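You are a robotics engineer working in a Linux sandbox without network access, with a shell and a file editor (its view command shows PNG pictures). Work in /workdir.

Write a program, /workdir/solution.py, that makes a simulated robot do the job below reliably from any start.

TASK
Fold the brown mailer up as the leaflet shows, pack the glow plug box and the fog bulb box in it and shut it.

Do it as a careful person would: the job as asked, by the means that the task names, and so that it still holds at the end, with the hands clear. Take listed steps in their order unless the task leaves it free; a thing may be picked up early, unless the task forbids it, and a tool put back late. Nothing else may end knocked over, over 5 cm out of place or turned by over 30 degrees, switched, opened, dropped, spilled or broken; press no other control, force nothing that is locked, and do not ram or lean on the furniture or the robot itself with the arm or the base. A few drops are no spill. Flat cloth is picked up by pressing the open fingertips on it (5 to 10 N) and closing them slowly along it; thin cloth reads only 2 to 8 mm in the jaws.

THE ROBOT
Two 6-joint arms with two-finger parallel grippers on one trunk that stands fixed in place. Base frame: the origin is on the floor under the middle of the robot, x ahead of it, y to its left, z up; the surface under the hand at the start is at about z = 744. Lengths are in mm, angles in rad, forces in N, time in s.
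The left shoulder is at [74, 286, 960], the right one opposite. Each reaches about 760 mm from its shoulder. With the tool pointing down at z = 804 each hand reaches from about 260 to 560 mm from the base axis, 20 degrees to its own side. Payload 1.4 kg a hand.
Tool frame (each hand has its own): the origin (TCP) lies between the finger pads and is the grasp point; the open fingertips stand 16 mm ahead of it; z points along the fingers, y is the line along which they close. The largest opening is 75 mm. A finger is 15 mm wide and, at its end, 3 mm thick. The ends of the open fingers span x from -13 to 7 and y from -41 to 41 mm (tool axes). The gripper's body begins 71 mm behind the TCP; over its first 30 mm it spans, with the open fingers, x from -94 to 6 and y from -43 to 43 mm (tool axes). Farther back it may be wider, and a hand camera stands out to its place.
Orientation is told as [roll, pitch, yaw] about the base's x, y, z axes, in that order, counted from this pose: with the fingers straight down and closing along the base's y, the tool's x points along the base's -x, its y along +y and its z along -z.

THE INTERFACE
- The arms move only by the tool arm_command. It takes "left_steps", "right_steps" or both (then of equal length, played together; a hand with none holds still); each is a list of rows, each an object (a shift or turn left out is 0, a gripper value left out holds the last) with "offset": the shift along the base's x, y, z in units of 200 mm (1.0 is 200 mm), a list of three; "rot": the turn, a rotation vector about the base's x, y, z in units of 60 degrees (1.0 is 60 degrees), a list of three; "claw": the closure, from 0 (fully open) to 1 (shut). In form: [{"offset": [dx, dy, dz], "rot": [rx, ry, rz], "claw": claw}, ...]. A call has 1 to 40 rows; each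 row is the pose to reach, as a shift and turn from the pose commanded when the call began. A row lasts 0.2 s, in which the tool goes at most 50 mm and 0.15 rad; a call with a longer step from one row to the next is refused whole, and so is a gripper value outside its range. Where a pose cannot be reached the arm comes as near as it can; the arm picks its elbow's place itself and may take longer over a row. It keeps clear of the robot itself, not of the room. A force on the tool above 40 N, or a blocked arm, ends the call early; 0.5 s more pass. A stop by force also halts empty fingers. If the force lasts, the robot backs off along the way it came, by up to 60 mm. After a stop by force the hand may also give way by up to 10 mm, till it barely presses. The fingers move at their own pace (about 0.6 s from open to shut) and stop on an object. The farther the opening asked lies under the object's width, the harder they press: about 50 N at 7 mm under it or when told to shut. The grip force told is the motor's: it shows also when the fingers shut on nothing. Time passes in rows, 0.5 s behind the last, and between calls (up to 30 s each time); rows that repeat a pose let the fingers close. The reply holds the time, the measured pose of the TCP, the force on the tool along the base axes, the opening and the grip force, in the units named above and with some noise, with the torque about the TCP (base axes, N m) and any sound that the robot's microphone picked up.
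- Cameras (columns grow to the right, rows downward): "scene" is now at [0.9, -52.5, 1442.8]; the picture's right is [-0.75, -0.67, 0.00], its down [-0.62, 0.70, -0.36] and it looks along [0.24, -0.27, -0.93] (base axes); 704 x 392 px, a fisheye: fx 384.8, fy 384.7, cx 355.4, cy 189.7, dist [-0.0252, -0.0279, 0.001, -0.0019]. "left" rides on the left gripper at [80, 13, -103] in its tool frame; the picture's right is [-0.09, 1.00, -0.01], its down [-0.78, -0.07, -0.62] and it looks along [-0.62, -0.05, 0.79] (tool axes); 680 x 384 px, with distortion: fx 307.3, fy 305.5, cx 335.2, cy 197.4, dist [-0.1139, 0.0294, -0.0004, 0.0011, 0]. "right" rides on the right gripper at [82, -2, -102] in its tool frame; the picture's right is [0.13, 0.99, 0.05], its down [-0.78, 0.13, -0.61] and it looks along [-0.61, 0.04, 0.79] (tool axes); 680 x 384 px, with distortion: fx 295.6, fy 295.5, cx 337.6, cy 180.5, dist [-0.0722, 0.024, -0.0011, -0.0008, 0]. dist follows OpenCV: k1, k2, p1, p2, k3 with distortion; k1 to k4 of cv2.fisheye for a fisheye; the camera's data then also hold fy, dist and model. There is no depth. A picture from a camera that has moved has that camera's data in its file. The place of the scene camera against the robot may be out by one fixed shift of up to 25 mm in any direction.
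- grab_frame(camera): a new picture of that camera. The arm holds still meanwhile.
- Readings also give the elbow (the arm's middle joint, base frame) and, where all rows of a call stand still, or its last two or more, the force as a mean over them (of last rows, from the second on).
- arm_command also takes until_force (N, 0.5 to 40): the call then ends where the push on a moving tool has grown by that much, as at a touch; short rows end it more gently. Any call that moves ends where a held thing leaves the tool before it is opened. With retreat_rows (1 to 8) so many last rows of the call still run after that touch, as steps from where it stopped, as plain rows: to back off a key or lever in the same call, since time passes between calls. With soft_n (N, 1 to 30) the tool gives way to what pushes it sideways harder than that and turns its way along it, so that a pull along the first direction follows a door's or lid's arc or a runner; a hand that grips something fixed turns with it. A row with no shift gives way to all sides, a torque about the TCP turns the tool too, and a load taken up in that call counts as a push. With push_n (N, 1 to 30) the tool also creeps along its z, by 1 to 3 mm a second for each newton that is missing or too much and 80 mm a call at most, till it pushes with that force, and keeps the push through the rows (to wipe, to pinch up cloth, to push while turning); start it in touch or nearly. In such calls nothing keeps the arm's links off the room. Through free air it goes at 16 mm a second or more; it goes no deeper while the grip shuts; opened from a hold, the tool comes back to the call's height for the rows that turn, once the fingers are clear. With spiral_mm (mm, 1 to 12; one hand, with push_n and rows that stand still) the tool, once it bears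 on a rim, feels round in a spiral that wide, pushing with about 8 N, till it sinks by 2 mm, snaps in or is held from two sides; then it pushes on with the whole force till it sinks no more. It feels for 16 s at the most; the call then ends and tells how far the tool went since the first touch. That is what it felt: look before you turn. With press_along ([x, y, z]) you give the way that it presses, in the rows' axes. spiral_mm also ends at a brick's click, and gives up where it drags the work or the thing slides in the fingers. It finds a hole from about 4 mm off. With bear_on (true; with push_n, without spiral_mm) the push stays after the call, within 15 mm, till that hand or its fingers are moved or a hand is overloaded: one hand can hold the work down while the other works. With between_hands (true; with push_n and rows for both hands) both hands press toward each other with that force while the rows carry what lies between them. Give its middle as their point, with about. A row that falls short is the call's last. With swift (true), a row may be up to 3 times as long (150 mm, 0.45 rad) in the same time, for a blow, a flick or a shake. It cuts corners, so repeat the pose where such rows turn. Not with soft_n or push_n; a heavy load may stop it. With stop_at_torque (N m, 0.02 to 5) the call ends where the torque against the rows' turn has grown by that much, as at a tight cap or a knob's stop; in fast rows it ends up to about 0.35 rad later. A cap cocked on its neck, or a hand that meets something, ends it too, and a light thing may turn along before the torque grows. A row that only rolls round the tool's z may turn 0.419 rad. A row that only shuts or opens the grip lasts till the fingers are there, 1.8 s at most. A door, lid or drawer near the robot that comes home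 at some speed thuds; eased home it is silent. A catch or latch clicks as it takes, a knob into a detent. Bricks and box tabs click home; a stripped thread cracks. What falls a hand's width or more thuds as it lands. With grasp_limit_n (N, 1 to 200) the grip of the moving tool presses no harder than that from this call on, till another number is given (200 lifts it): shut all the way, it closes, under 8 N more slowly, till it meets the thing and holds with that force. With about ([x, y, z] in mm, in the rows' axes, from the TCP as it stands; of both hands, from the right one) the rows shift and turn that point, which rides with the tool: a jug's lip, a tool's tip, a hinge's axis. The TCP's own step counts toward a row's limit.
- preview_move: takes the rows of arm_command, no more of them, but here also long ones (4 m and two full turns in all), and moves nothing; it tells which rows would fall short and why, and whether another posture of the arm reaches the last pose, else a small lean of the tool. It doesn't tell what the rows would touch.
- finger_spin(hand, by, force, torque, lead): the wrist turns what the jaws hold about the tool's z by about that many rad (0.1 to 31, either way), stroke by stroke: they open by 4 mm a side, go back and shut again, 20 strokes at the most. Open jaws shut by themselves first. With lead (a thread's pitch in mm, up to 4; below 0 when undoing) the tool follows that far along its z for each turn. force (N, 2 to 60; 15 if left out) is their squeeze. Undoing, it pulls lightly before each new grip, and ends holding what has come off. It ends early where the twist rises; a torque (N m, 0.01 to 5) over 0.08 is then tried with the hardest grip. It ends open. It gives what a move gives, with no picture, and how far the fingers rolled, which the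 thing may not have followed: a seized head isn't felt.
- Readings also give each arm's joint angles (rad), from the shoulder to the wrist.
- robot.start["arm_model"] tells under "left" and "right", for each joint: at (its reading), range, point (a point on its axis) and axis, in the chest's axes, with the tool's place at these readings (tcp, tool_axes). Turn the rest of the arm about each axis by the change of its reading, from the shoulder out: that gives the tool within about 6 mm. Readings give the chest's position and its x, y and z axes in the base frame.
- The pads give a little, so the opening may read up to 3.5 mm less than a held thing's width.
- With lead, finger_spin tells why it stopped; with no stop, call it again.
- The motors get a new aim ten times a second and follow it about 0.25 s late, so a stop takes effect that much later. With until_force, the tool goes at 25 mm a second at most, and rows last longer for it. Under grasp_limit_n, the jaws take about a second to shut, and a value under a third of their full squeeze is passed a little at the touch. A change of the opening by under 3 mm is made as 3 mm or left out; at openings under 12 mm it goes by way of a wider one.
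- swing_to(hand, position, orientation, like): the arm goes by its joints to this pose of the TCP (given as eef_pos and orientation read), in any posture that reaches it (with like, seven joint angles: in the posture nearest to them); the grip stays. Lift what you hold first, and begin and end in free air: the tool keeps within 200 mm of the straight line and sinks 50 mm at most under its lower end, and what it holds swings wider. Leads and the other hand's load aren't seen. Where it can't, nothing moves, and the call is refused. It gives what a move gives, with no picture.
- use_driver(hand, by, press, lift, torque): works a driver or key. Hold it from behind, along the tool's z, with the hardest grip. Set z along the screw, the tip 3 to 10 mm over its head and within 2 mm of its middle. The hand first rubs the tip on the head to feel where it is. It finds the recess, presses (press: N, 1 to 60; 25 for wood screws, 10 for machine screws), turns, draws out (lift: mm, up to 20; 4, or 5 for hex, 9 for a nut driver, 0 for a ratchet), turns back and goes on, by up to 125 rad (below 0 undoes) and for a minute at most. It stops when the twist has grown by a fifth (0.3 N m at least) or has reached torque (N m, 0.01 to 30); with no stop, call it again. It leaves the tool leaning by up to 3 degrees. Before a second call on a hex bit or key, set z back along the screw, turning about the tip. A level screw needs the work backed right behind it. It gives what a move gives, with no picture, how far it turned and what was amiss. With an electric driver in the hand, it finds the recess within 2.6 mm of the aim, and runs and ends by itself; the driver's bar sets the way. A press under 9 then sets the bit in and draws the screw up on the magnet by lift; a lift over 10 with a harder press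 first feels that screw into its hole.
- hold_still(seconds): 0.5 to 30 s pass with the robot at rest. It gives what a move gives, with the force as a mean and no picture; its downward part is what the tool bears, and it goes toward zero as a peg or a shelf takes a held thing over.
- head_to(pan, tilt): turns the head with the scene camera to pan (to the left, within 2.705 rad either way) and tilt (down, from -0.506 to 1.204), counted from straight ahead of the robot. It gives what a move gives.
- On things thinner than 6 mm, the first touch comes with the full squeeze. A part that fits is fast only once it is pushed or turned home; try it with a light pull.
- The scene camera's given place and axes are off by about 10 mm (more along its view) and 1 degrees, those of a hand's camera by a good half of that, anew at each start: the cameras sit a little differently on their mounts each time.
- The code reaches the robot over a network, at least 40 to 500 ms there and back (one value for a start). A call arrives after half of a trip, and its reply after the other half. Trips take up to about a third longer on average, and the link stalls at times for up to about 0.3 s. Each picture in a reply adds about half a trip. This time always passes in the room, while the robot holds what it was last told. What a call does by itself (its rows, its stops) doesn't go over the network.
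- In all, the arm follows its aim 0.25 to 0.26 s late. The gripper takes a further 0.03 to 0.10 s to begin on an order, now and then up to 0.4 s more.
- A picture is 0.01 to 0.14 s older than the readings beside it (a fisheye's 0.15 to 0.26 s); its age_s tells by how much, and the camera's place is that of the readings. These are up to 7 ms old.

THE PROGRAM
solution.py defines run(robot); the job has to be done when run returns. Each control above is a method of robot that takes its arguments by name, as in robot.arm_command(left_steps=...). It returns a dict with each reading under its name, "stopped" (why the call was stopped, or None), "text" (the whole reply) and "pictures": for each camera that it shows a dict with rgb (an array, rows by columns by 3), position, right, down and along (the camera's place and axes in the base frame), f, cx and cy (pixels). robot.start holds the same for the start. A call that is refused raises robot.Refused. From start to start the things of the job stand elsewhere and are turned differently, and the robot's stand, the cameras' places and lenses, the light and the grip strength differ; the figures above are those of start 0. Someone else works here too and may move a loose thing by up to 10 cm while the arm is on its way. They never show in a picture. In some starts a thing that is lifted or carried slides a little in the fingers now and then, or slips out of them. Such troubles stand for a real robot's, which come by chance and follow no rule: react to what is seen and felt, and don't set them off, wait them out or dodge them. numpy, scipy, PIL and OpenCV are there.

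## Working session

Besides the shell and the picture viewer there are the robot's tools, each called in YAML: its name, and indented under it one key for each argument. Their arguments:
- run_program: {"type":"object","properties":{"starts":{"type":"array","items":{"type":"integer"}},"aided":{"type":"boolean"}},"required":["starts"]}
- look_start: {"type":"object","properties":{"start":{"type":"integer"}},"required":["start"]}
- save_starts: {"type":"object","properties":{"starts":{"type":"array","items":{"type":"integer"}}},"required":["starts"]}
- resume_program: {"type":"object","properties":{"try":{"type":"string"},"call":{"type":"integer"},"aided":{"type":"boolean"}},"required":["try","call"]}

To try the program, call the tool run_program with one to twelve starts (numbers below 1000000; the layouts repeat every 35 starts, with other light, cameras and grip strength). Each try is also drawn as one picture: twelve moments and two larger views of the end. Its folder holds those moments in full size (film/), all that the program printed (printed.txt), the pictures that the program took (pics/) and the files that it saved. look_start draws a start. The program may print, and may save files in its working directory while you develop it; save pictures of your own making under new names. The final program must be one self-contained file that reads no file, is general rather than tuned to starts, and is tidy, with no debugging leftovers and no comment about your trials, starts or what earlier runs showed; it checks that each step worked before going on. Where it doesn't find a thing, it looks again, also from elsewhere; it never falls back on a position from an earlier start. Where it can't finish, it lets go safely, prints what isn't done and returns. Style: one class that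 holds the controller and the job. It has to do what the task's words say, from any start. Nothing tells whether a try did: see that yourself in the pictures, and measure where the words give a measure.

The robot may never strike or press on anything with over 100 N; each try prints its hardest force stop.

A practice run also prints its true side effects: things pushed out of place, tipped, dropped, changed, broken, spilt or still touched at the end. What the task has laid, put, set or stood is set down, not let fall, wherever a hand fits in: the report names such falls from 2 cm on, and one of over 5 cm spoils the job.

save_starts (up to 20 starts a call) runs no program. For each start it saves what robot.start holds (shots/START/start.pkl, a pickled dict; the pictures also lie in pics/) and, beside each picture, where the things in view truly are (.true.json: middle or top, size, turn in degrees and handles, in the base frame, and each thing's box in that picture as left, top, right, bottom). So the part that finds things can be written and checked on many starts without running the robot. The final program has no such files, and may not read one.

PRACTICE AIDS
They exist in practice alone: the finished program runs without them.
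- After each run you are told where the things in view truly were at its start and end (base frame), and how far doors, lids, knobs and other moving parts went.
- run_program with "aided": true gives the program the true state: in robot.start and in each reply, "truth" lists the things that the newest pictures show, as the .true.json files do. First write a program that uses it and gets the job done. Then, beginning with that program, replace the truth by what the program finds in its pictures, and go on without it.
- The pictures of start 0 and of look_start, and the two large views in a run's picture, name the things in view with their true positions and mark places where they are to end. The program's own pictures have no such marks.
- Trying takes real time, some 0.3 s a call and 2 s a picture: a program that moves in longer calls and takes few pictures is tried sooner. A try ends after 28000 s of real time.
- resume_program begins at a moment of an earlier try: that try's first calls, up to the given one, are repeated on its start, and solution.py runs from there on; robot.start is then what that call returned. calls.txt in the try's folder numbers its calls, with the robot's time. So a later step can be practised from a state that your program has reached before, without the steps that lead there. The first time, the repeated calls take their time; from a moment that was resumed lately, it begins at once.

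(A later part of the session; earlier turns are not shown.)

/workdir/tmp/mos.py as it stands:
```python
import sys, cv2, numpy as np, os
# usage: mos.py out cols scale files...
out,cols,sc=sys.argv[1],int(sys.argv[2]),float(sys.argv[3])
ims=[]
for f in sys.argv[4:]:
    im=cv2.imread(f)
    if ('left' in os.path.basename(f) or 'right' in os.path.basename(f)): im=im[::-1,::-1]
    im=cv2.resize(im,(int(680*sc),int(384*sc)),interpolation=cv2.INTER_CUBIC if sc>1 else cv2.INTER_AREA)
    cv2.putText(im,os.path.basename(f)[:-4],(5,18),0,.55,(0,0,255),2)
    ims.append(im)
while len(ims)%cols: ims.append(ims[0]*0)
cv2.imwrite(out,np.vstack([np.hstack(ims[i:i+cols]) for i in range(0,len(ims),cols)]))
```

run_program:
  starts: [10,9,7,16]
  aided: true

```text
start 10: the program ran to its end; ended at 68 s after 54 calls; force stops 0; side effects: none; picture: runs/013_start10/film.png
truly, at the start (base frame, mm): brown mailer middle [429.0, -73.0, 749.0], turned -90.0 degrees; glow plug box middle [341.0, -331.0, 760.0], turned 115.0 degrees; brown mailer inside top [433.0, -73.0, 751.0], turned -90.0 degrees; fog bulb box middle [407.0, 386.0, 761.0], turned -118.0 degrees; brown mailer right front ear middle [348.0, -193.0, 749.0], turned to -0.0 degrees (shut 90.0, open 0.0); brown mailer left front ear middle [347.0, 46.0, 749.0], turned to -0.0 degrees (shut 90.0, open 0.0); brown mailer right outer wall middle [430.0, -198.0, 749.0], turned to -0.0 degrees (shut 90.0, open 0.0); brown mailer right wall top middle [430.0, -228.0, 749.0], turned to 0.0 degrees (shut 90.0, open 0.0); brown mailer right inner wall middle [430.0, -258.0, 749.0], turned to 0.0 degrees (shut 90.0, open 0.0); brown mailer left inner wall middle [429.0, 111.0, 749.0], turned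 to 0.0 degrees (shut 90.0, open 0.0); brown mailer left wall top middle [429.0, 81.0, 749.0], turned to 0.0 degrees (shut 90.0, open 0.0); brown mailer left outer wall middle [429.0, 52.0, 749.0], turned to -0.0 degrees (shut 90.0, open 0.0); brown mailer front wall middle [347.0, -74.0, 749.0], turned to 0.0 degrees (shut 90.0, open 0.0); brown mailer right back ear middle [511.0, -193.0, 749.0], turned to 0.0 degrees (shut 90.0, open 0.0); brown mailer left back ear middle [511.0, 46.0, 749.0], turned to 0.0 degrees (shut 90.0, open 0.0); brown mailer back wall middle [512.0, -73.0, 749.0], turned to -0.0 degrees (shut 90.0, open 0.0)
truly, at the end (base frame, mm): brown mailer middle [429.0, -73.0, 749.0], turned -90.0 degrees; glow plug box middle [341.0, -331.0, 760.0], turned 115.0 degrees; brown mailer inside top [433.0, -73.0, 751.0], turned -90.0 degrees; fog bulb box middle [407.0, 386.0, 761.0], turned -118.0 degrees; brown mailer front wall middle [347.0, -74.0, 749.0], turned to 0.0 degrees (shut 90.0, open 0.0); brown mailer left front ear middle [347.0, 46.0, 749.0], turned to -0.0 degrees (shut 90.0, open 0.0); brown mailer left outer wall middle [429.0, 52.0, 749.0], turned to -0.0 degrees (shut 90.0, open 0.0); brown mailer back wall middle [512.0, -73.0, 749.0], turned to -0.0 degrees (shut 90.0, open 0.0); brown mailer right front ear middle [348.0, -193.0, 749.0], turned to -0.0 degrees (shut 90.0, open 0.0); brown mailer left wall top middle [429.0, 81.0, 749.0], turned to 0.0 degrees (shut 90.0, open 0.0); brown mailer right outer wall middle [430.0, -198.0, 749.0], turned to -0.0 degrees (shut 90.0, open 0.0); brown mailer left inner wall middle [429.0, 111.0, 749.0], turned to 0.0 degrees (shut 90.0, open 0.0); brown mailer left back ear middle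 [511.0, 46.0, 749.0], turned to 0.0 degrees (shut 90.0, open 0.0); brown mailer right wall top middle [430.0, -228.0, 749.0], turned to 0.0 degrees (shut 90.0, open 0.0); brown mailer right back ear middle [511.0, -193.0, 749.0], turned to 0.0 degrees (shut 90.0, open 0.0); brown mailer right inner wall middle [430.0, -258.0, 749.0], turned to 0.0 degrees (shut 90.0, open 0.0)
truly, parts that move: brown mailer right front ear turns from 90 (shut) to 0 (open) degrees: -0 at the start, -0 to -0 on the way, -0 at the end; brown mailer left front ear turns from 90 (shut) to 0 (open) degrees: -0 at the start, -0 to -0 on the way, -0 at the end; brown mailer right outer wall turns from 90 (shut) to 0 (open) degrees: -0 at the start, -0 to -0 on the way, -0 at the end; brown mailer right wall top turns from 90 (shut) to 0 (open) degrees: 0 at the start, 0 to 0 on the way, 0 at the end; brown mailer right inner wall turns from 90 (shut) to 0 (open) degrees: 0 at the start, 0 to 0 on the way, 0 at the end; brown mailer left inner wall turns from 90 (shut) to 0 (open) degrees: 0 at the start, 0 to 0 on the way, 0 at the end; brown mailer left wall top turns from 90 (shut) to 0 (open) degrees: 0 at the start, 0 to 0 on the way, 0 at the end; brown mailer left outer wall turns from 90 (shut) to 0 (open) degrees: -0 at the start, -0 to -0 on the way, -0 at the end

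start 9: the program ran to its end; ended at 46 s after 44 calls; force stops 0; side effects: none; picture: runs/013_start9/film.png
truly, at the start (base frame, mm): brown mailer middle [363.0, 35.0, 742.0], turned -84.0 degrees; glow plug box middle [418.0, -255.0, 753.0], turned -132.0 degrees; brown mailer inside top [367.0, 36.0, 743.0], turned -84.0 degrees; fog bulb box middle [499.0, 424.0, 755.0], turned 6.0 degrees; brown mailer right front ear middle [294.0, -92.0, 742.0], turned to -0.0 degrees (shut 90.0, open 0.0); brown mailer right outer wall middle [376.0, -89.0, 742.0], turned to -0.0 degrees (shut 90.0, open 0.0); brown mailer right wall top middle [379.0, -119.0, 742.0], turned to 0.0 degrees (shut 90.0, open 0.0); brown mailer right inner wall middle [382.0, -148.0, 742.0], turned to 0.0 degrees (shut 90.0, open 0.0); brown mailer left front ear middle [269.0, 146.0, 742.0], turned to -0.0 degrees (shut 90.0, open 0.0); brown mailer left outer wall middle [350.0, 160.0, 742.0], turned to -0.0 degrees (shut 90.0, open 0.0); brown mailer left wall top middle [347.0, 189.0, 742.0], turned to 0.0 degrees (shut 90.0, open 0.0); brown mailer front wall middle [281.0, 27.0, 742.0], turned to 0.0 degrees (shut 90.0, open 0.0); brown mailer left inner wall middle [344.0, 218.0, 742.0], turned to 0.0 degrees (shut 90.0, open 0.0); brown mailer right back ear middle [457.0, -75.0, 742.0], turned to 0.0 degrees (shut 90.0, open 0.0); brown mailer left back ear middle [432.0, 163.0, 742.0], turned to 0.0 degrees (shut 90.0, open 0.0); brown mailer back wall middle [446.0, 44.0, 742.0], turned to -0.0 degrees (shut 90.0, open 0.0)
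truly, at the end (base frame, mm): brown mailer middle [363.0, 35.0, 742.0], turned -84.0 degrees; glow plug box middle [418.0, -255.0, 753.0], turned -132.0 degrees; brown mailer inside top [367.0, 36.0, 743.0], turned -84.0 degrees; fog bulb box middle [499.0, 424.0, 755.0], turned 6.0 degrees; brown mailer right front ear middle [294.0, -92.0, 742.0], turned to -0.0 degrees (shut 90.0, open 0.0); brown mailer right wall top middle [379.0, -119.0, 742.0], turned to 0.0 degrees (shut 90.0, open 0.0); brown mailer left outer wall middle [350.0, 160.0, 742.0], turned to -0.0 degrees (shut 90.0, open 0.0); brown mailer right outer wall middle [376.0, -89.0, 742.0], turned to -0.0 degrees (shut 90.0, open 0.0); brown mailer right inner wall middle [382.0, -148.0, 742.0], turned to 0.0 degrees (shut 90.0, open 0.0); brown mailer left front ear middle [269.0, 146.0, 742.0], turned to -0.0 degrees (shut 90.0, open 0.0); brown mailer left wall top middle [347.0, 189.0, 742.0], turned to 0.0 degrees (shut 90.0, open 0.0); brown mailer front wall middle [281.0, 27.0, 742.0], turned to 0.0 degrees (shut 90.0, open 0.0); brown mailer left inner wall middle [344.0, 218.0, 742.0], turned to 0.0 degrees (shut 90.0, open 0.0); brown mailer left back ear middle [432.0, 163.0, 742.0], turned to 0.0 degrees (shut 90.0, open 0.0); brown mailer right back ear middle [457.0, -75.0, 742.0], turned to 0.0 degrees (shut 90.0, open 0.0); brown mailer back wall middle [446.0, 44.0, 742.0], turned to -0.0 degrees (shut 90.0, open 0.0)
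truly, parts that move: brown mailer right front ear turns from 90 (shut) to 0 (open) degrees: -0 at the start, -0 to -0 on the way, -0 at the end; brown mailer right outer wall turns from 90 (shut) to 0 (open) degrees: -0 at the start, -0 to -0 on the way, -0 at the end; brown mailer right wall top turns from 90 (shut) to 0 (open) degrees: 0 at the start, 0 to 0 on the way, 0 at the end; brown mailer right inner wall turns from 90 (shut) to 0 (open) degrees: 0 at the start, 0 to 0 on the way, 0 at the end; brown mailer left front ear turns from 90 (shut) to 0 (open) degrees: -0 at the start, -0 to -0 on the way, -0 at the end; brown mailer left outer wall turns from 90 (shut) to 0 (open) degrees: -0 at the start, -0 to -0 on the way, -0 at the end; brown mailer left wall top turns from 90 (shut) to 0 (open) degrees: 0 at the start, 0 to 0 on the way, 0 at the end; brown mailer front wall turns from 90 (shut) to 0 (open) degrees: 0 at the start, 0 to 0 on the way, 0 at the end

start 7: the program ran to its end; ended at 45 s after 44 calls; force stops 0; side effects: none; picture: runs/013_start7/film.png
truly, at the start (base frame, mm): brown mailer middle [391.0, -89.0, 747.0], turned -77.0 degrees; glow plug box middle [381.0, 216.0, 758.0], turned 24.0 degrees; brown mailer inside top [395.0, -88.0, 748.0], turned -77.0 degrees; fog bulb box middle [411.0, -465.0, 759.0], turned 66.0 degrees; brown mailer left front ear middle [284.0, 9.0, 747.0], turned to -0.0 degrees (shut 90.0, open 0.0); brown mailer left wall top middle [355.0, 62.0, 747.0], turned to 0.0 degrees (shut 90.0, open 0.0); brown mailer left outer wall middle [362.0, 33.0, 747.0], turned to -0.0 degrees (shut 90.0, open 0.0); brown mailer left inner wall middle [348.0, 90.0, 747.0], turned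 to 0.0 degrees (shut 90.0, open 0.0); brown mailer front wall middle [311.0, -108.0, 747.0], turned to 0.0 degrees (shut 90.0, open 0.0); brown mailer left back ear middle [443.0, 46.0, 747.0], turned to 0.0 degrees (shut 90.0, open 0.0); brown mailer back wall middle [472.0, -70.0, 747.0], turned to -0.0 degrees (shut 90.0, open 0.0); brown mailer left lid wing middle [528.0, 53.0, 747.0], turned to 0.0 degrees (shut 90.0, open 0.0); brown mailer right front ear middle [339.0, -224.0, 747.0], turned to -0.0 degrees (shut 90.0, open 0.0); brown mailer right outer wall middle [420.0, -211.0, 747.0], turned to -0.0 degrees (shut 90.0, open 0.0); brown mailer lid middle [551.0, -51.0, 747.0], turned to -0.0 degrees (shut 90.0, open 0.0); brown mailer right inner wall middle [434.0, -268.0, 747.0], turned to 0.0 degrees (shut 90.0, open 0.0)
truly, at the end (base frame, mm): brown mailer middle [391.0, -89.0, 747.0], turned -77.0 degrees; glow plug box middle [381.0, 216.0, 758.0], turned 24.0 degrees; brown mailer inside top [395.0, -88.0, 748.0], turned -77.0 degrees; fog bulb box middle [411.0, -465.0, 759.0], turned 66.0 degrees; brown mailer front wall middle [311.0, -108.0, 747.0], turned to 0.0 degrees (shut 90.0, open 0.0); brown mailer left inner wall middle [348.0, 90.0, 747.0], turned to 0.0 degrees (shut 90.0, open 0.0); brown mailer left wall top middle [355.0, 62.0, 747.0], turned to 0.0 degrees (shut 90.0, open 0.0); brown mailer left outer wall middle [362.0, 33.0, 747.0], turned to -0.0 degrees (shut 90.0, open 0.0); brown mailer right front ear middle [339.0, -224.0, 747.0], turned to -0.0 degrees (shut 90.0, open 0.0); brown mailer left front ear middle [284.0, 9.0, 747.0], turned to -0.0 degrees (shut 90.0, open 0.0); brown mailer right outer wall middle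 [420.0, -211.0, 747.0], turned to -0.0 degrees (shut 90.0, open 0.0); brown mailer left back ear middle [443.0, 46.0, 747.0], turned to 0.0 degrees (shut 90.0, open 0.0); brown mailer back wall middle [472.0, -70.0, 747.0], turned to -0.0 degrees (shut 90.0, open 0.0); brown mailer right wall top middle [427.0, -240.0, 747.0], turned to 0.0 degrees (shut 90.0, open 0.0); brown mailer right inner wall middle [434.0, -268.0, 747.0], turned to 0.0 degrees (shut 90.0, open 0.0); brown mailer right back ear middle [498.0, -186.0, 747.0], turned to 0.0 degrees (shut 90.0, open 0.0)
truly, parts that move: brown mailer left front ear turns from 90 (shut) to 0 (open) degrees: -0 at the start, -0 to -0 on the way, -0 at the end; brown mailer left wall top turns from 90 (shut) to 0 (open) degrees: 0 at the start, 0 to 0 on the way, 0 at the end; brown mailer left outer wall turns from 90 (shut) to 0 (open) degrees: -0 at the start, -0 to -0 on the way, -0 at the end; brown mailer left inner wall turns from 90 (shut) to 0 (open) degrees: 0 at the start, 0 to 0 on the way, 0 at the end; brown mailer front wall turns from 90 (shut) to 0 (open) degrees: 0 at the start, 0 to 0 on the way, 0 at the end; brown mailer left back ear turns from 90 (shut) to 0 (open) degrees: 0 at the start, 0 to 0 on the way, 0 at the end; brown mailer back wall turns from 90 (shut) to 0 (open) degrees: -0 at the start, -0 to -0 on the way, -0 at the end; brown mailer left lid wing turns from 90 (shut) to 0 (open) degrees: 0 at the start, 0 to 0 on the way, 0 at the end

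start 16: the program ran to its end; ended at 47 s after 44 calls; force stops 0; side effects: none; picture: runs/013_start16/film.png
truly, at the start (base frame, mm): brown mailer middle [426.0, -49.0, 737.0], turned -98.0 degrees; glow plug box middle [521.0, 287.0, 750.0], turned -20.0 degrees; brown mailer inside top [430.0, -50.0, 739.0], turned -98.0 degrees; fog bulb box middle [460.0, -373.0, 751.0], turned 19.0 degrees; brown mailer left front ear middle [362.0, 81.0, 737.0], turned to -0.0 degrees (shut 90.0, open 0.0); brown mailer left wall top middle [448.0, 104.0, 737.0], turned to 0.0 degrees (shut 90.0, open 0.0); brown mailer left outer wall middle [444.0, 74.0, 737.0], turned to -0.0 degrees (shut 90.0, open 0.0); brown mailer left inner wall middle [452.0, 133.0, 737.0], turned to 0.0 degrees (shut 90.0, open 0.0); brown mailer front wall middle [344.0, -38.0, 737.0], turned to 0.0 degrees (shut 90.0, open 0.0); brown mailer left back ear middle [524.0, 57.0, 737.0], turned to 0.0 degrees (shut 90.0, open 0.0); brown mailer back wall middle [509.0, -61.0, 737.0], turned to -0.0 degrees (shut 90.0, open 0.0); brown mailer right front ear middle [328.0, -156.0, 737.0], turned to -0.0 degrees (shut 90.0, open 0.0); brown mailer left lid wing middle [605.0, 32.0, 737.0], turned to 0.0 degrees (shut 90.0, open 0.0); brown mailer right outer wall middle [408.0, -173.0, 737.0], turned to -0.0 degrees (shut 90.0, open 0.0); brown mailer right inner wall middle [400.0, -232.0, 737.0], turned to 0.0 degrees (shut 90.0, open 0.0); brown mailer right wall top middle [404.0, -203.0, 737.0], turned to 0.0 degrees (shut 90.0, open 0.0)
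truly, at the end (base frame, mm): brown mailer middle [426.0, -49.0, 737.0], turned -98.0 degrees; glow plug box middle [521.0, 287.0, 750.0], turned -20.0 degrees; brown mailer inside top [430.0, -50.0, 739.0], turned -98.0 degrees; fog bulb box middle [460.0, -373.0, 751.0], turned 19.0 degrees; brown mailer right front ear middle [328.0, -156.0, 737.0], turned to -0.0 degrees (shut 90.0, open 0.0); brown mailer left front ear middle [362.0, 81.0, 737.0], turned to -0.0 degrees (shut 90.0, open 0.0); brown mailer front wall middle [344.0, -38.0, 737.0], turned to 0.0 degrees (shut 90.0, open 0.0); brown mailer right outer wall middle [408.0, -173.0, 737.0], turned to -0.0 degrees (shut 90.0, open 0.0); brown mailer right wall top middle [404.0, -203.0, 737.0], turned to 0.0 degrees (shut 90.0, open 0.0); brown mailer left wall top middle [448.0, 104.0, 737.0], turned to 0.0 degrees (shut 90.0, open 0.0); brown mailer left inner wall middle [452.0, 133.0, 737.0], turned to 0.0 degrees (shut 90.0, open 0.0); brown mailer left outer wall middle [444.0, 74.0, 737.0], turned to -0.0 degrees (shut 90.0, open 0.0); brown mailer right inner wall middle [400.0, -232.0, 737.0], turned to 0.0 degrees (shut 90.0, open 0.0); brown mailer right back ear middle [490.0, -179.0, 737.0], turned to 0.0 degrees (shut 90.0, open 0.0); brown mailer back wall middle [509.0, -61.0, 737.0], turned to -0.0 degrees (shut 90.0, open 0.0); brown mailer left back ear middle [524.0, 57.0, 737.0], turned to 0.0 degrees (shut 90.0, open 0.0)
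truly, parts that move: brown mailer left front ear turns from 90 (shut) to 0 (open) degrees: -0 at the start, -0 to -0 on the way, -0 at the end; brown mailer left wall top turns from 90 (shut) to 0 (open) degrees: 0 at the start, 0 to 0 on the way, 0 at the end; brown mailer left outer wall turns from 90 (shut) to 0 (open) degrees: -0 at the start, -0 to -0 on the way, -0 at the end; brown mailer left inner wall turns from 90 (shut) to 0 (open) degrees: 0 at the start, 0 to 0 on the way, 0 at the end; brown mailer front wall turns from 90 (shut) to 0 (open) degrees: 0 at the start, 0 to 0 on the way, 0 at the end; brown mailer left back ear turns from 90 (shut) to 0 (open) degrees: 0 at the start, 0 to 0 on the way, 0 at the end; brown mailer back wall turns from 90 (shut) to 0 (open) degrees: -0 at the start, -0 to -0 on the way, -0 at the end; brown mailer right front ear turns from 90 (shut) to 0 (open) degrees: -0 at the start, -0 to -0 on the way, -0 at the end
```

```bash
cd /workdir; ls runs; grep -h '!!\|UNRE' runs/01[3-6]*/log.txt | cut -c1-200; python3 tmp/mos.py tmp/a.png 2 1.1 $(ls runs/013*/pics/*.png | tail -n 5 | head -4)
```

```text
002_start1
004_start10
005_start10
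006_start10
007_start10
008_start10
009_start10
010_start10
011_start10
012_start10
013_start10
013_start16
013_start7
013_start9
```

View /workdir/tmp/a.png

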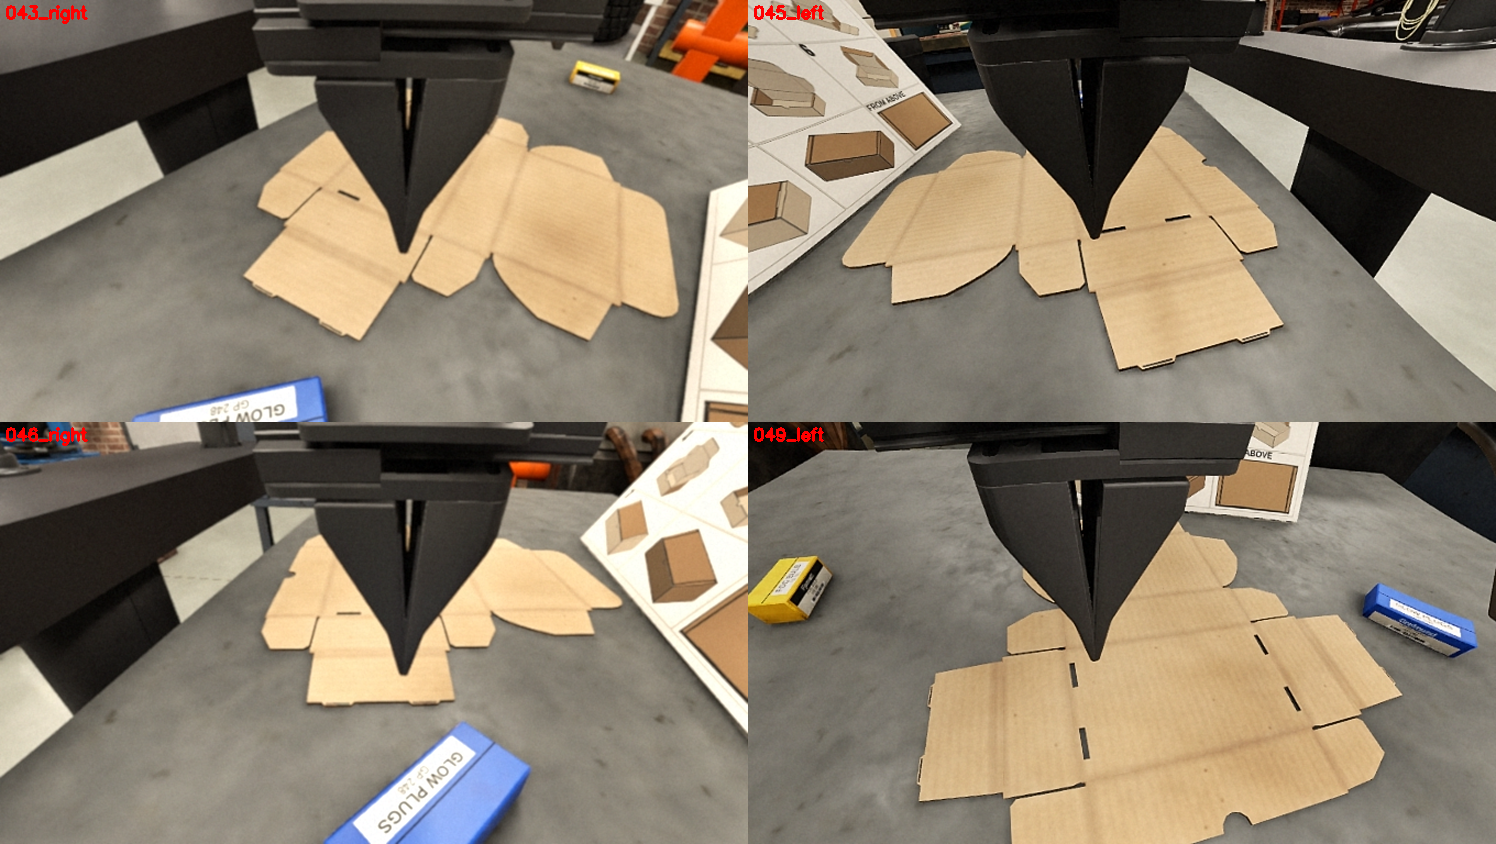

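```bash
cd /workdir && ls && cat dev/base1.py && cat dev/geo.py && ls runs tmp dev
```

```text
dev
pics
runs
shots
solution.py
start0
tmp
import numpy as np, cv2, pickle
from scipy.spatial.transform import Rotation as Rot
np.set_printoptions(precision=1,suppress=True,linewidth=200)
DOWN=np.diag([-1.,1.,-1.]); HANDS=('left','right'); SIDE={'left':1,'right':-1}
def rpy(r,p,y): return Rot.from_euler('xyz',[r,p,y]).as_matrix()@DOWN
def rv(v): return Rot.from_rotvec(v).as_matrix()
def ori(yaw=0,tilt=0,toward=0):
    t=np.radians(toward)
    return rv(np.radians(tilt)*np.array([np.sin(t),-np.cos(t),0]))@rv([0,0,np.radians(yaw)])@DOWN
LO=np.array([-2.58,-1.536,.035,-1.536,-1.536,-2.059]); HI=np.array([2.58,2.059,3.054,1.536,1.536,2.059])
def ik(h,p,R):
    w=p-166.3*R[:,2]-44*R[:,0]-[60,300*SIDE[h],960]
    a=np.arctan2(w[1],w[0])
    f,ps,ch=Rot.from_matrix(rv([0,0,-a])@R@DOWN).as_euler('YXZ')
    r=np.hypot(w[0],w[1])-20+74*np.sin(f); z=w[2]+74*np.cos(f)
    l2=np.hypot(245,60); c=(r*r+z*z-264**2-l2**2)/(2*264*l2)
    e=np.arccos(np.clip(c,-1,1)); q2=np.arctan2(r,z)-np.arctan2(l2*np.sin(e),264+l2*np.cos(e)); q3=e+np.arctan2(60,245)
    q=np.array([a,q2,q3,f+np.pi-q2-q3,ps,ch])
    return q,min((q-LO).min(),(HI-q).min(),e-.15 if c<1 else 1-c-.15)
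TIP=np.array([0,0,16.])
class Ctl:
    def __init__(s,robot):
        s.r=robot; s.last=robot.start; s.cmd={h:s.meas(h) for h in HANDS}; s.f=open('log.txt','w'); s.rec=[]; s.T={}; s.n=0; s.note(robot.start,0)
    def log(s,*a): print(*a,file=s.f,flush=True)
    def note(s,r,k=1):
        s.n+=k
        for t in r.get('truth',[]): s.T[t['name'].replace('brown mailer','').strip() or 'M']=t
        s.fresh=[t['name'].replace('brown mailer','').strip() for t in r.get('truth',[])]
        if 'time_s' in r: s.last=r
        s.rec.append(dict({k:v for k,v in r.items() if k!='pictures'},cmd=dict(s.cmd),n=s.n))
        ex=[l for l in r['text'].split('\n') if not l.startswith(('left_','right_','chest','head','time_s','left joints','right joints','taken'))]
        if ex: s.log('   !!',ex)
        return r
    def done(s): pickle.dump(s.rec,open('rec.pkl','wb'))
    def ang(s):
        m=s.T.get('M')
        return (f"M{m['centre']} {m['yaw']:.0f}/{m['tilt']} " if m else '')+' '.join(''.join(w[0] for w in k.split())+'=%.0f'%s.T[k]['now'] for k in sorted(s.fresh) if 'now' in s.T.get(k,{}) and abs(s.T[k]['now'])>.5)
    def meas(s,h):
        R=rpy(*s.last[h+'_orientation']); return np.array(s.last[h+'_eef_pos'],float)+R@TIP,R
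    def pic(s,*cams):
        for c in cams:
            r=s.note(s.r.grab_frame(camera=c)); s.rec[-1]['pic']=(c,r['pictures'][c]); s.rec[-1]['state']={k:v for k,v in s.last.items() if k!='pictures'}
    def hold(s,t):
        s.note(s.r.hold_still(seconds=t)); s.log(s.n,'hold',t,s.ang())
    def move(s,claw=None,v=40,w=.13,wait=0,**kw):
        """left/right: pose or list of poses (tip position, R)"""
        tg={h:kw.pop(h) for h in HANDS if h in kw}
        tg={h:(t if isinstance(t,list) else [t]) for h,t in tg.items()}
        cur={h:s.cmd[h] for h in tg}; rows={h:[] for h in tg}
        for k in range(len(next(iter(tg.values())))):
            n=1; d={}
            for h in tg:
                p,R=tg[h][k]; R=cur[h][1] if R is None else R
                dp=np.array(p)-cur[h][0]; dr=Rot.from_matrix(R@cur[h][1].T).as_rotvec(); d[h]=(dp,dr)
                n=max(n,int(np.ceil(np.linalg.norm(dp)/v)),int(np.ceil(np.linalg.norm(dr)/w)))
            for h,(dp,dr) in d.items():
                rows[h]+=[(cur[h][0]+dp*(i+1)/n,rv(dr*(i+1)/n)@cur[h][1]) for i in range(n)]; cur[h]=rows[h][-1]
        for h in tg:
            rows[h]+=rows[h][-1:]*wait
            m=min(ik(h,p-R@TIP,R)[1] for p,R in rows[h])
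            if m<0: s.log('   UNREACHABLE',h,m)
        for k in range(0,len(rows[h]),40):
            for h in tg:
                p0,R0=s.cmd[h]; cl=claw.get(h) if isinstance(claw,dict) else claw
                kw[h+'_steps']=[dict(offset=list((p-R@TIP-p0+R0@TIP)/200),rot=list(Rot.from_matrix(R@R0.T).as_rotvec()/np.radians(60)),**({} if cl is None else {'claw':cl})) for p,R in rows[h][k:k+40]]
            r=s.r.arm_command(**kw); s.last=r
            bad=r['stopped'] or 'out of reach' in r['text']
            for h in tg: s.cmd[h]=s.meas(h) if bad else rows[h][k:k+40][-1]
            s.note(r)
            for h in tg:
                p,R=s.meas(h)
                s.log(s.n,h[0],s.cmd[h][0],'e',p-s.cmd[h][0],np.degrees(Rot.from_matrix(R@s.cmd[h][1].T).as_rotvec()),'F',s.last[h+'_wrist_force'],'w',s.last[h+'_gripper_width'],r['stopped'] or '',s.ang())
            if bad: break
        return r
    def rel(s,h,d,**kw): return s.move(**{h:(s.cmd[h][0]+d,None)},**kw)
def run(robot):
    c=Ctl(robot)
    try: main(c)
    finally: c.done()
import numpy as np, cv2, json
from scipy.spatial.transform import Rotation as Rot
DOWN=np.diag([-1.,1.,-1.])
def rpy(r,p,y): return Rot.from_euler('xyz',[r,p,y]).as_matrix()@DOWN
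def load(path):
    d=json.load(open(path[:-4]+'.json')); d['rgb']=cv2.imread(path)[:,:,::-1].copy(); return d
def K(d): return np.array([[d['f'],0,d['cx']],[0,d['fy'],d['cy']],[0,0,1.]])
def camT(d):
    T=np.eye(4); M=np.array([d['right'],d['down'],d['along']]).T; u,_,v=np.linalg.svd(M); T[:3,:3]=u@v; T[:3,3]=d['position']; return T
def proj(d,T,P):
    c=(np.asarray(P,float)-T[:3,3])@T[:3,:3]; z=np.maximum(c[...,2],1e-3); x=c[...,0]/z; y=c[...,1]/z; k=d['dist']
    if d['model']=='fisheye':
        r=np.hypot(x,y)+1e-12; t=np.arctan(r); t2=t*t; s=t*(1+t2*(k[0]+t2*(k[1]+t2*(k[2]+t2*k[3]))))/r; x,y=x*s,y*s
    else:
        r2=x*x+y*y; s=1+r2*(k[0]+r2*(k[1]+r2*k[4])); x,y=x*s+2*k[2]*x*y+k[3]*(r2+2*x*x),y*s+k[2]*(r2+2*y*y)+2*k[3]*x*y
    return np.stack([d['f']*x+d['cx'],d['fy']*y+d['cy']],-1)
dev:
base0.py
base1.py
geo.py

runs:
002_start1
004_start10
005_start10
006_start10
007_start10
008_start10
009_start10
010_start10
011_start10
012_start10
013_start10
013_start16
013_start7
013_start9

tmp:
a.png
b.png
last.sh
mos.py
rect.py
sheet0.png
sheet1.png
sheet2.png
show.sh
survey.py
top.py
```

```bash
cd /workdir && tail -60 solution.py; cat tmp/show.sh tmp/last.sh tmp/mos.py; ls runs/013_start10 runs/013_start10/pics
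```

```text
        if ex: s.log('   !!',ex)
        return r
    def done(s): pickle.dump(s.rec,open('rec.pkl','wb'))
    def ang(s):
        m=s.T.get('M')
        return (f"M{m['centre']} {m['yaw']:.0f}/{m['tilt']} " if m else '')+' '.join(''.join(w[0] for w in k.split())+'=%.0f'%s.T[k]['now'] for k in sorted(s.fresh) if 'now' in s.T.get(k,{}) and abs(s.T[k]['now'])>.5)
    def meas(s,h):
        R=rpy(*s.last[h+'_orientation']); return np.array(s.last[h+'_eef_pos'],float)+R@TIP,R
    def pic(s,*cams):
        for c in cams:
            r=s.note(s.r.grab_frame(camera=c)); s.rec[-1]['pic']=(c,r['pictures'][c]); s.rec[-1]['state']={k:v for k,v in s.last.items() if k!='pictures'}
    def hold(s,t):
        s.note(s.r.hold_still(seconds=t)); s.log(s.n,'hold',t,s.ang())
    def move(s,claw=None,v=40,w=.13,wait=0,**kw):
        """left/right: pose or list of poses (tip position, R)"""
        tg={h:kw.pop(h) for h in HANDS if h in kw}
        tg={h:(t if isinstance(t,list) else [t]) for h,t in tg.items()}
        cur={h:s.cmd[h] for h in tg}; rows={h:[] for h in tg}
        for k in range(len(next(iter(tg.values())))):
            n=1; d={}
            for h in tg:
                p,R=tg[h][k]; R=cur[h][1] if R is None else R
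                dp=np.array(p)-cur[h][0]; dr=Rot.from_matrix(R@cur[h][1].T).as_rotvec(); d[h]=(dp,dr)
                n=max(n,int(np.ceil(np.linalg.norm(dp)/v)),int(np.ceil(np.linalg.norm(dr)/w)))
            for h,(dp,dr) in d.items():
                rows[h]+=[(cur[h][0]+dp*(i+1)/n,rv(dr*(i+1)/n)@cur[h][1]) for i in range(n)]; cur[h]=rows[h][-1]
        for h in tg:
            rows[h]+=rows[h][-1:]*wait
            m=min(ik(h,p-R@TIP,R)[1] for p,R in rows[h])
            if m<0: s.log('   UNREACHABLE',h,m)
        for k in range(0,len(rows[h]),40):
            for h in tg:
                p0,R0=s.cmd[h]; cl=claw.get(h) if isinstance(claw,dict) else claw
                kw[h+'_steps']=[dict(offset=list((p-R@TIP-p0+R0@TIP)/200),rot=list(Rot.from_matrix(R@R0.T).as_rotvec()/np.radians(60)),**({} if cl is None else {'claw':cl})) for p,R in rows[h][k:k+40]]
            r=s.r.arm_command(**kw); s.last=r
            bad=r['stopped'] or 'out of reach' in r['text']
            for h in tg: s.cmd[h]=s.meas(h) if bad else rows[h][k:k+40][-1]
            s.note(r)
            for h in tg:
                p,R=s.meas(h)
                s.log(s.n,h[0],s.cmd[h][0],'e',p-s.cmd[h][0],np.degrees(Rot.from_matrix(R@s.cmd[h][1].T).as_rotvec()),'F',s.last[h+'_wrist_force'],'w',s.last[h+'_gripper_width'],r['stopped'] or '',s.ang())
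            if bad: break
        return r
    def rel(s,h,d,**kw): return s.move(**{h:(s.cmd[h][0]+d,None)},**kw)
def run(robot):
    c=Ctl(robot)
    try: main(c)
    finally: c.done()
def main(c):
    c.move(left=([300,330,930],ori()),right=([300,-330,930],ori()),claw=0)
    c.note(c.r.head_to(pan=0,tilt=1.05)); c.pic('scene','left','right')
    P=[([330,120,860],0,0,0),([420,150,850],0,0,0),([400,140,800],-80,0,0),([330,160,820],-45,0,0),([330,130,800],0,25,0),([480,130,810],0,20,-60),
       ([400,200,790],0,10,-90),([400,160,790],0,50,-90),([520,150,830],-80,25,-45),([280,130,800],30,0,0),([450,160,850],-120,10,-90),([400,220,820],-90,20,-90),([330,120,860],0,0,0)]
    for i,(p,y,t,d) in enumerate(P):
        c.move(left=(p,ori(y,t,d)),right=(np.array(p)*[1,-1,1],ori(-y,t,-d)),claw=1 if i>1 else 0,wait=2); c.pic('left','right')
    if abs(c.T['M']['centre'][0]-429)<2:
        c.move(left=([380,170,800],ori(-90,55,-90)),right=([380,-150,800],ori(0,0,0)),claw={'left':0,'right':1})
        for y,cl,x in[(0,1,350),(90,1,380),(90,0,380),(-50,0,380)]:
            c.move(left=([380,130,900],ori(-90,55,-90)),right=([x,-60,800],ori(y,0,0)),claw={'left':0,'right':cl},wait=4); c.pic('left')
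        c.pic('scene')
# show.sh npics [from log line]
cd /workdir; D=$(sh tmp/last.sh); echo $D; tail -n +${2:-1} $D/log.txt | cut -c1-260; python3 tmp/mos.py tmp/a.png 2 1 $(ls $D/pics/*.png | tail -n +4| tail -n $1); tail -5 $D/printed.txt; date
ls -d /workdir/runs/* | sort -V | tail -1
import sys, cv2, numpy as np, os
# usage: mos.py out cols scale files...
out,cols,sc=sys.argv[1],int(sys.argv[2]),float(sys.argv[3])
ims=[]
for f in sys.argv[4:]:
    im=cv2.imread(f)
    if ('left' in os.path.basename(f) or 'right' in os.path.basename(f)): im=im[::-1,::-1]
    im=cv2.resize(im,(int(680*sc),int(384*sc)),interpolation=cv2.INTER_CUBIC if sc>1 else cv2.INTER_AREA)
    cv2.putText(im,os.path.basename(f)[:-4],(5,18),0,.55,(0,0,255),2)
    ims.append(im)
while len(ims)%cols: ims.append(ims[0]*0)
cv2.imwrite(out,np.vstack([np.hstack(ims[i:i+cols]) for i in range(0,len(ims),cols)]))
runs/013_start10:
calls.txt
film
film.png
log.txt
pics
printed.txt
rec.pkl
solution.py

runs/013_start10/pics:
000_left.json
000_left.png
000_right.json
000_right.png
000_scene.json
000_scene.png
003_scene.json
003_scene.png
004_left.json
004_left.png
005_right.json
005_right.png
007_left.json
007_left.png
008_right.json
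008_right.png
011_left.json
011_left.png
012_right.json
012_right.png
014_left.json
014_left.png
015_right.json
015_right.png
018_left.json
018_left.png
019_right.json
019_right.png
021_left.json
021_left.png
022_right.json
022_right.png
025_left.json
025_left.png
026_right.json
026_right.png
028_left.json
028_left.png
029_right.json
029_right.png
032_left.json
032_left.png
033_right.json
033_right.png
035_left.json
035_left.png
036_right.json
036_right.png
039_left.json
039_left.png
040_right.json
040_right.png
043_left.json
043_left.png
044_right.json
044_right.png
046_left.json
046_left.png
047_right.json
047_right.png
050_left.json
050_left.png
051_right.json
051_right.png
055_left.json
055_left.png
057_left.json
057_left.png
060_left.json
060_left.png
063_left.json
063_left.png
064_scene.json
064_scene.png
```

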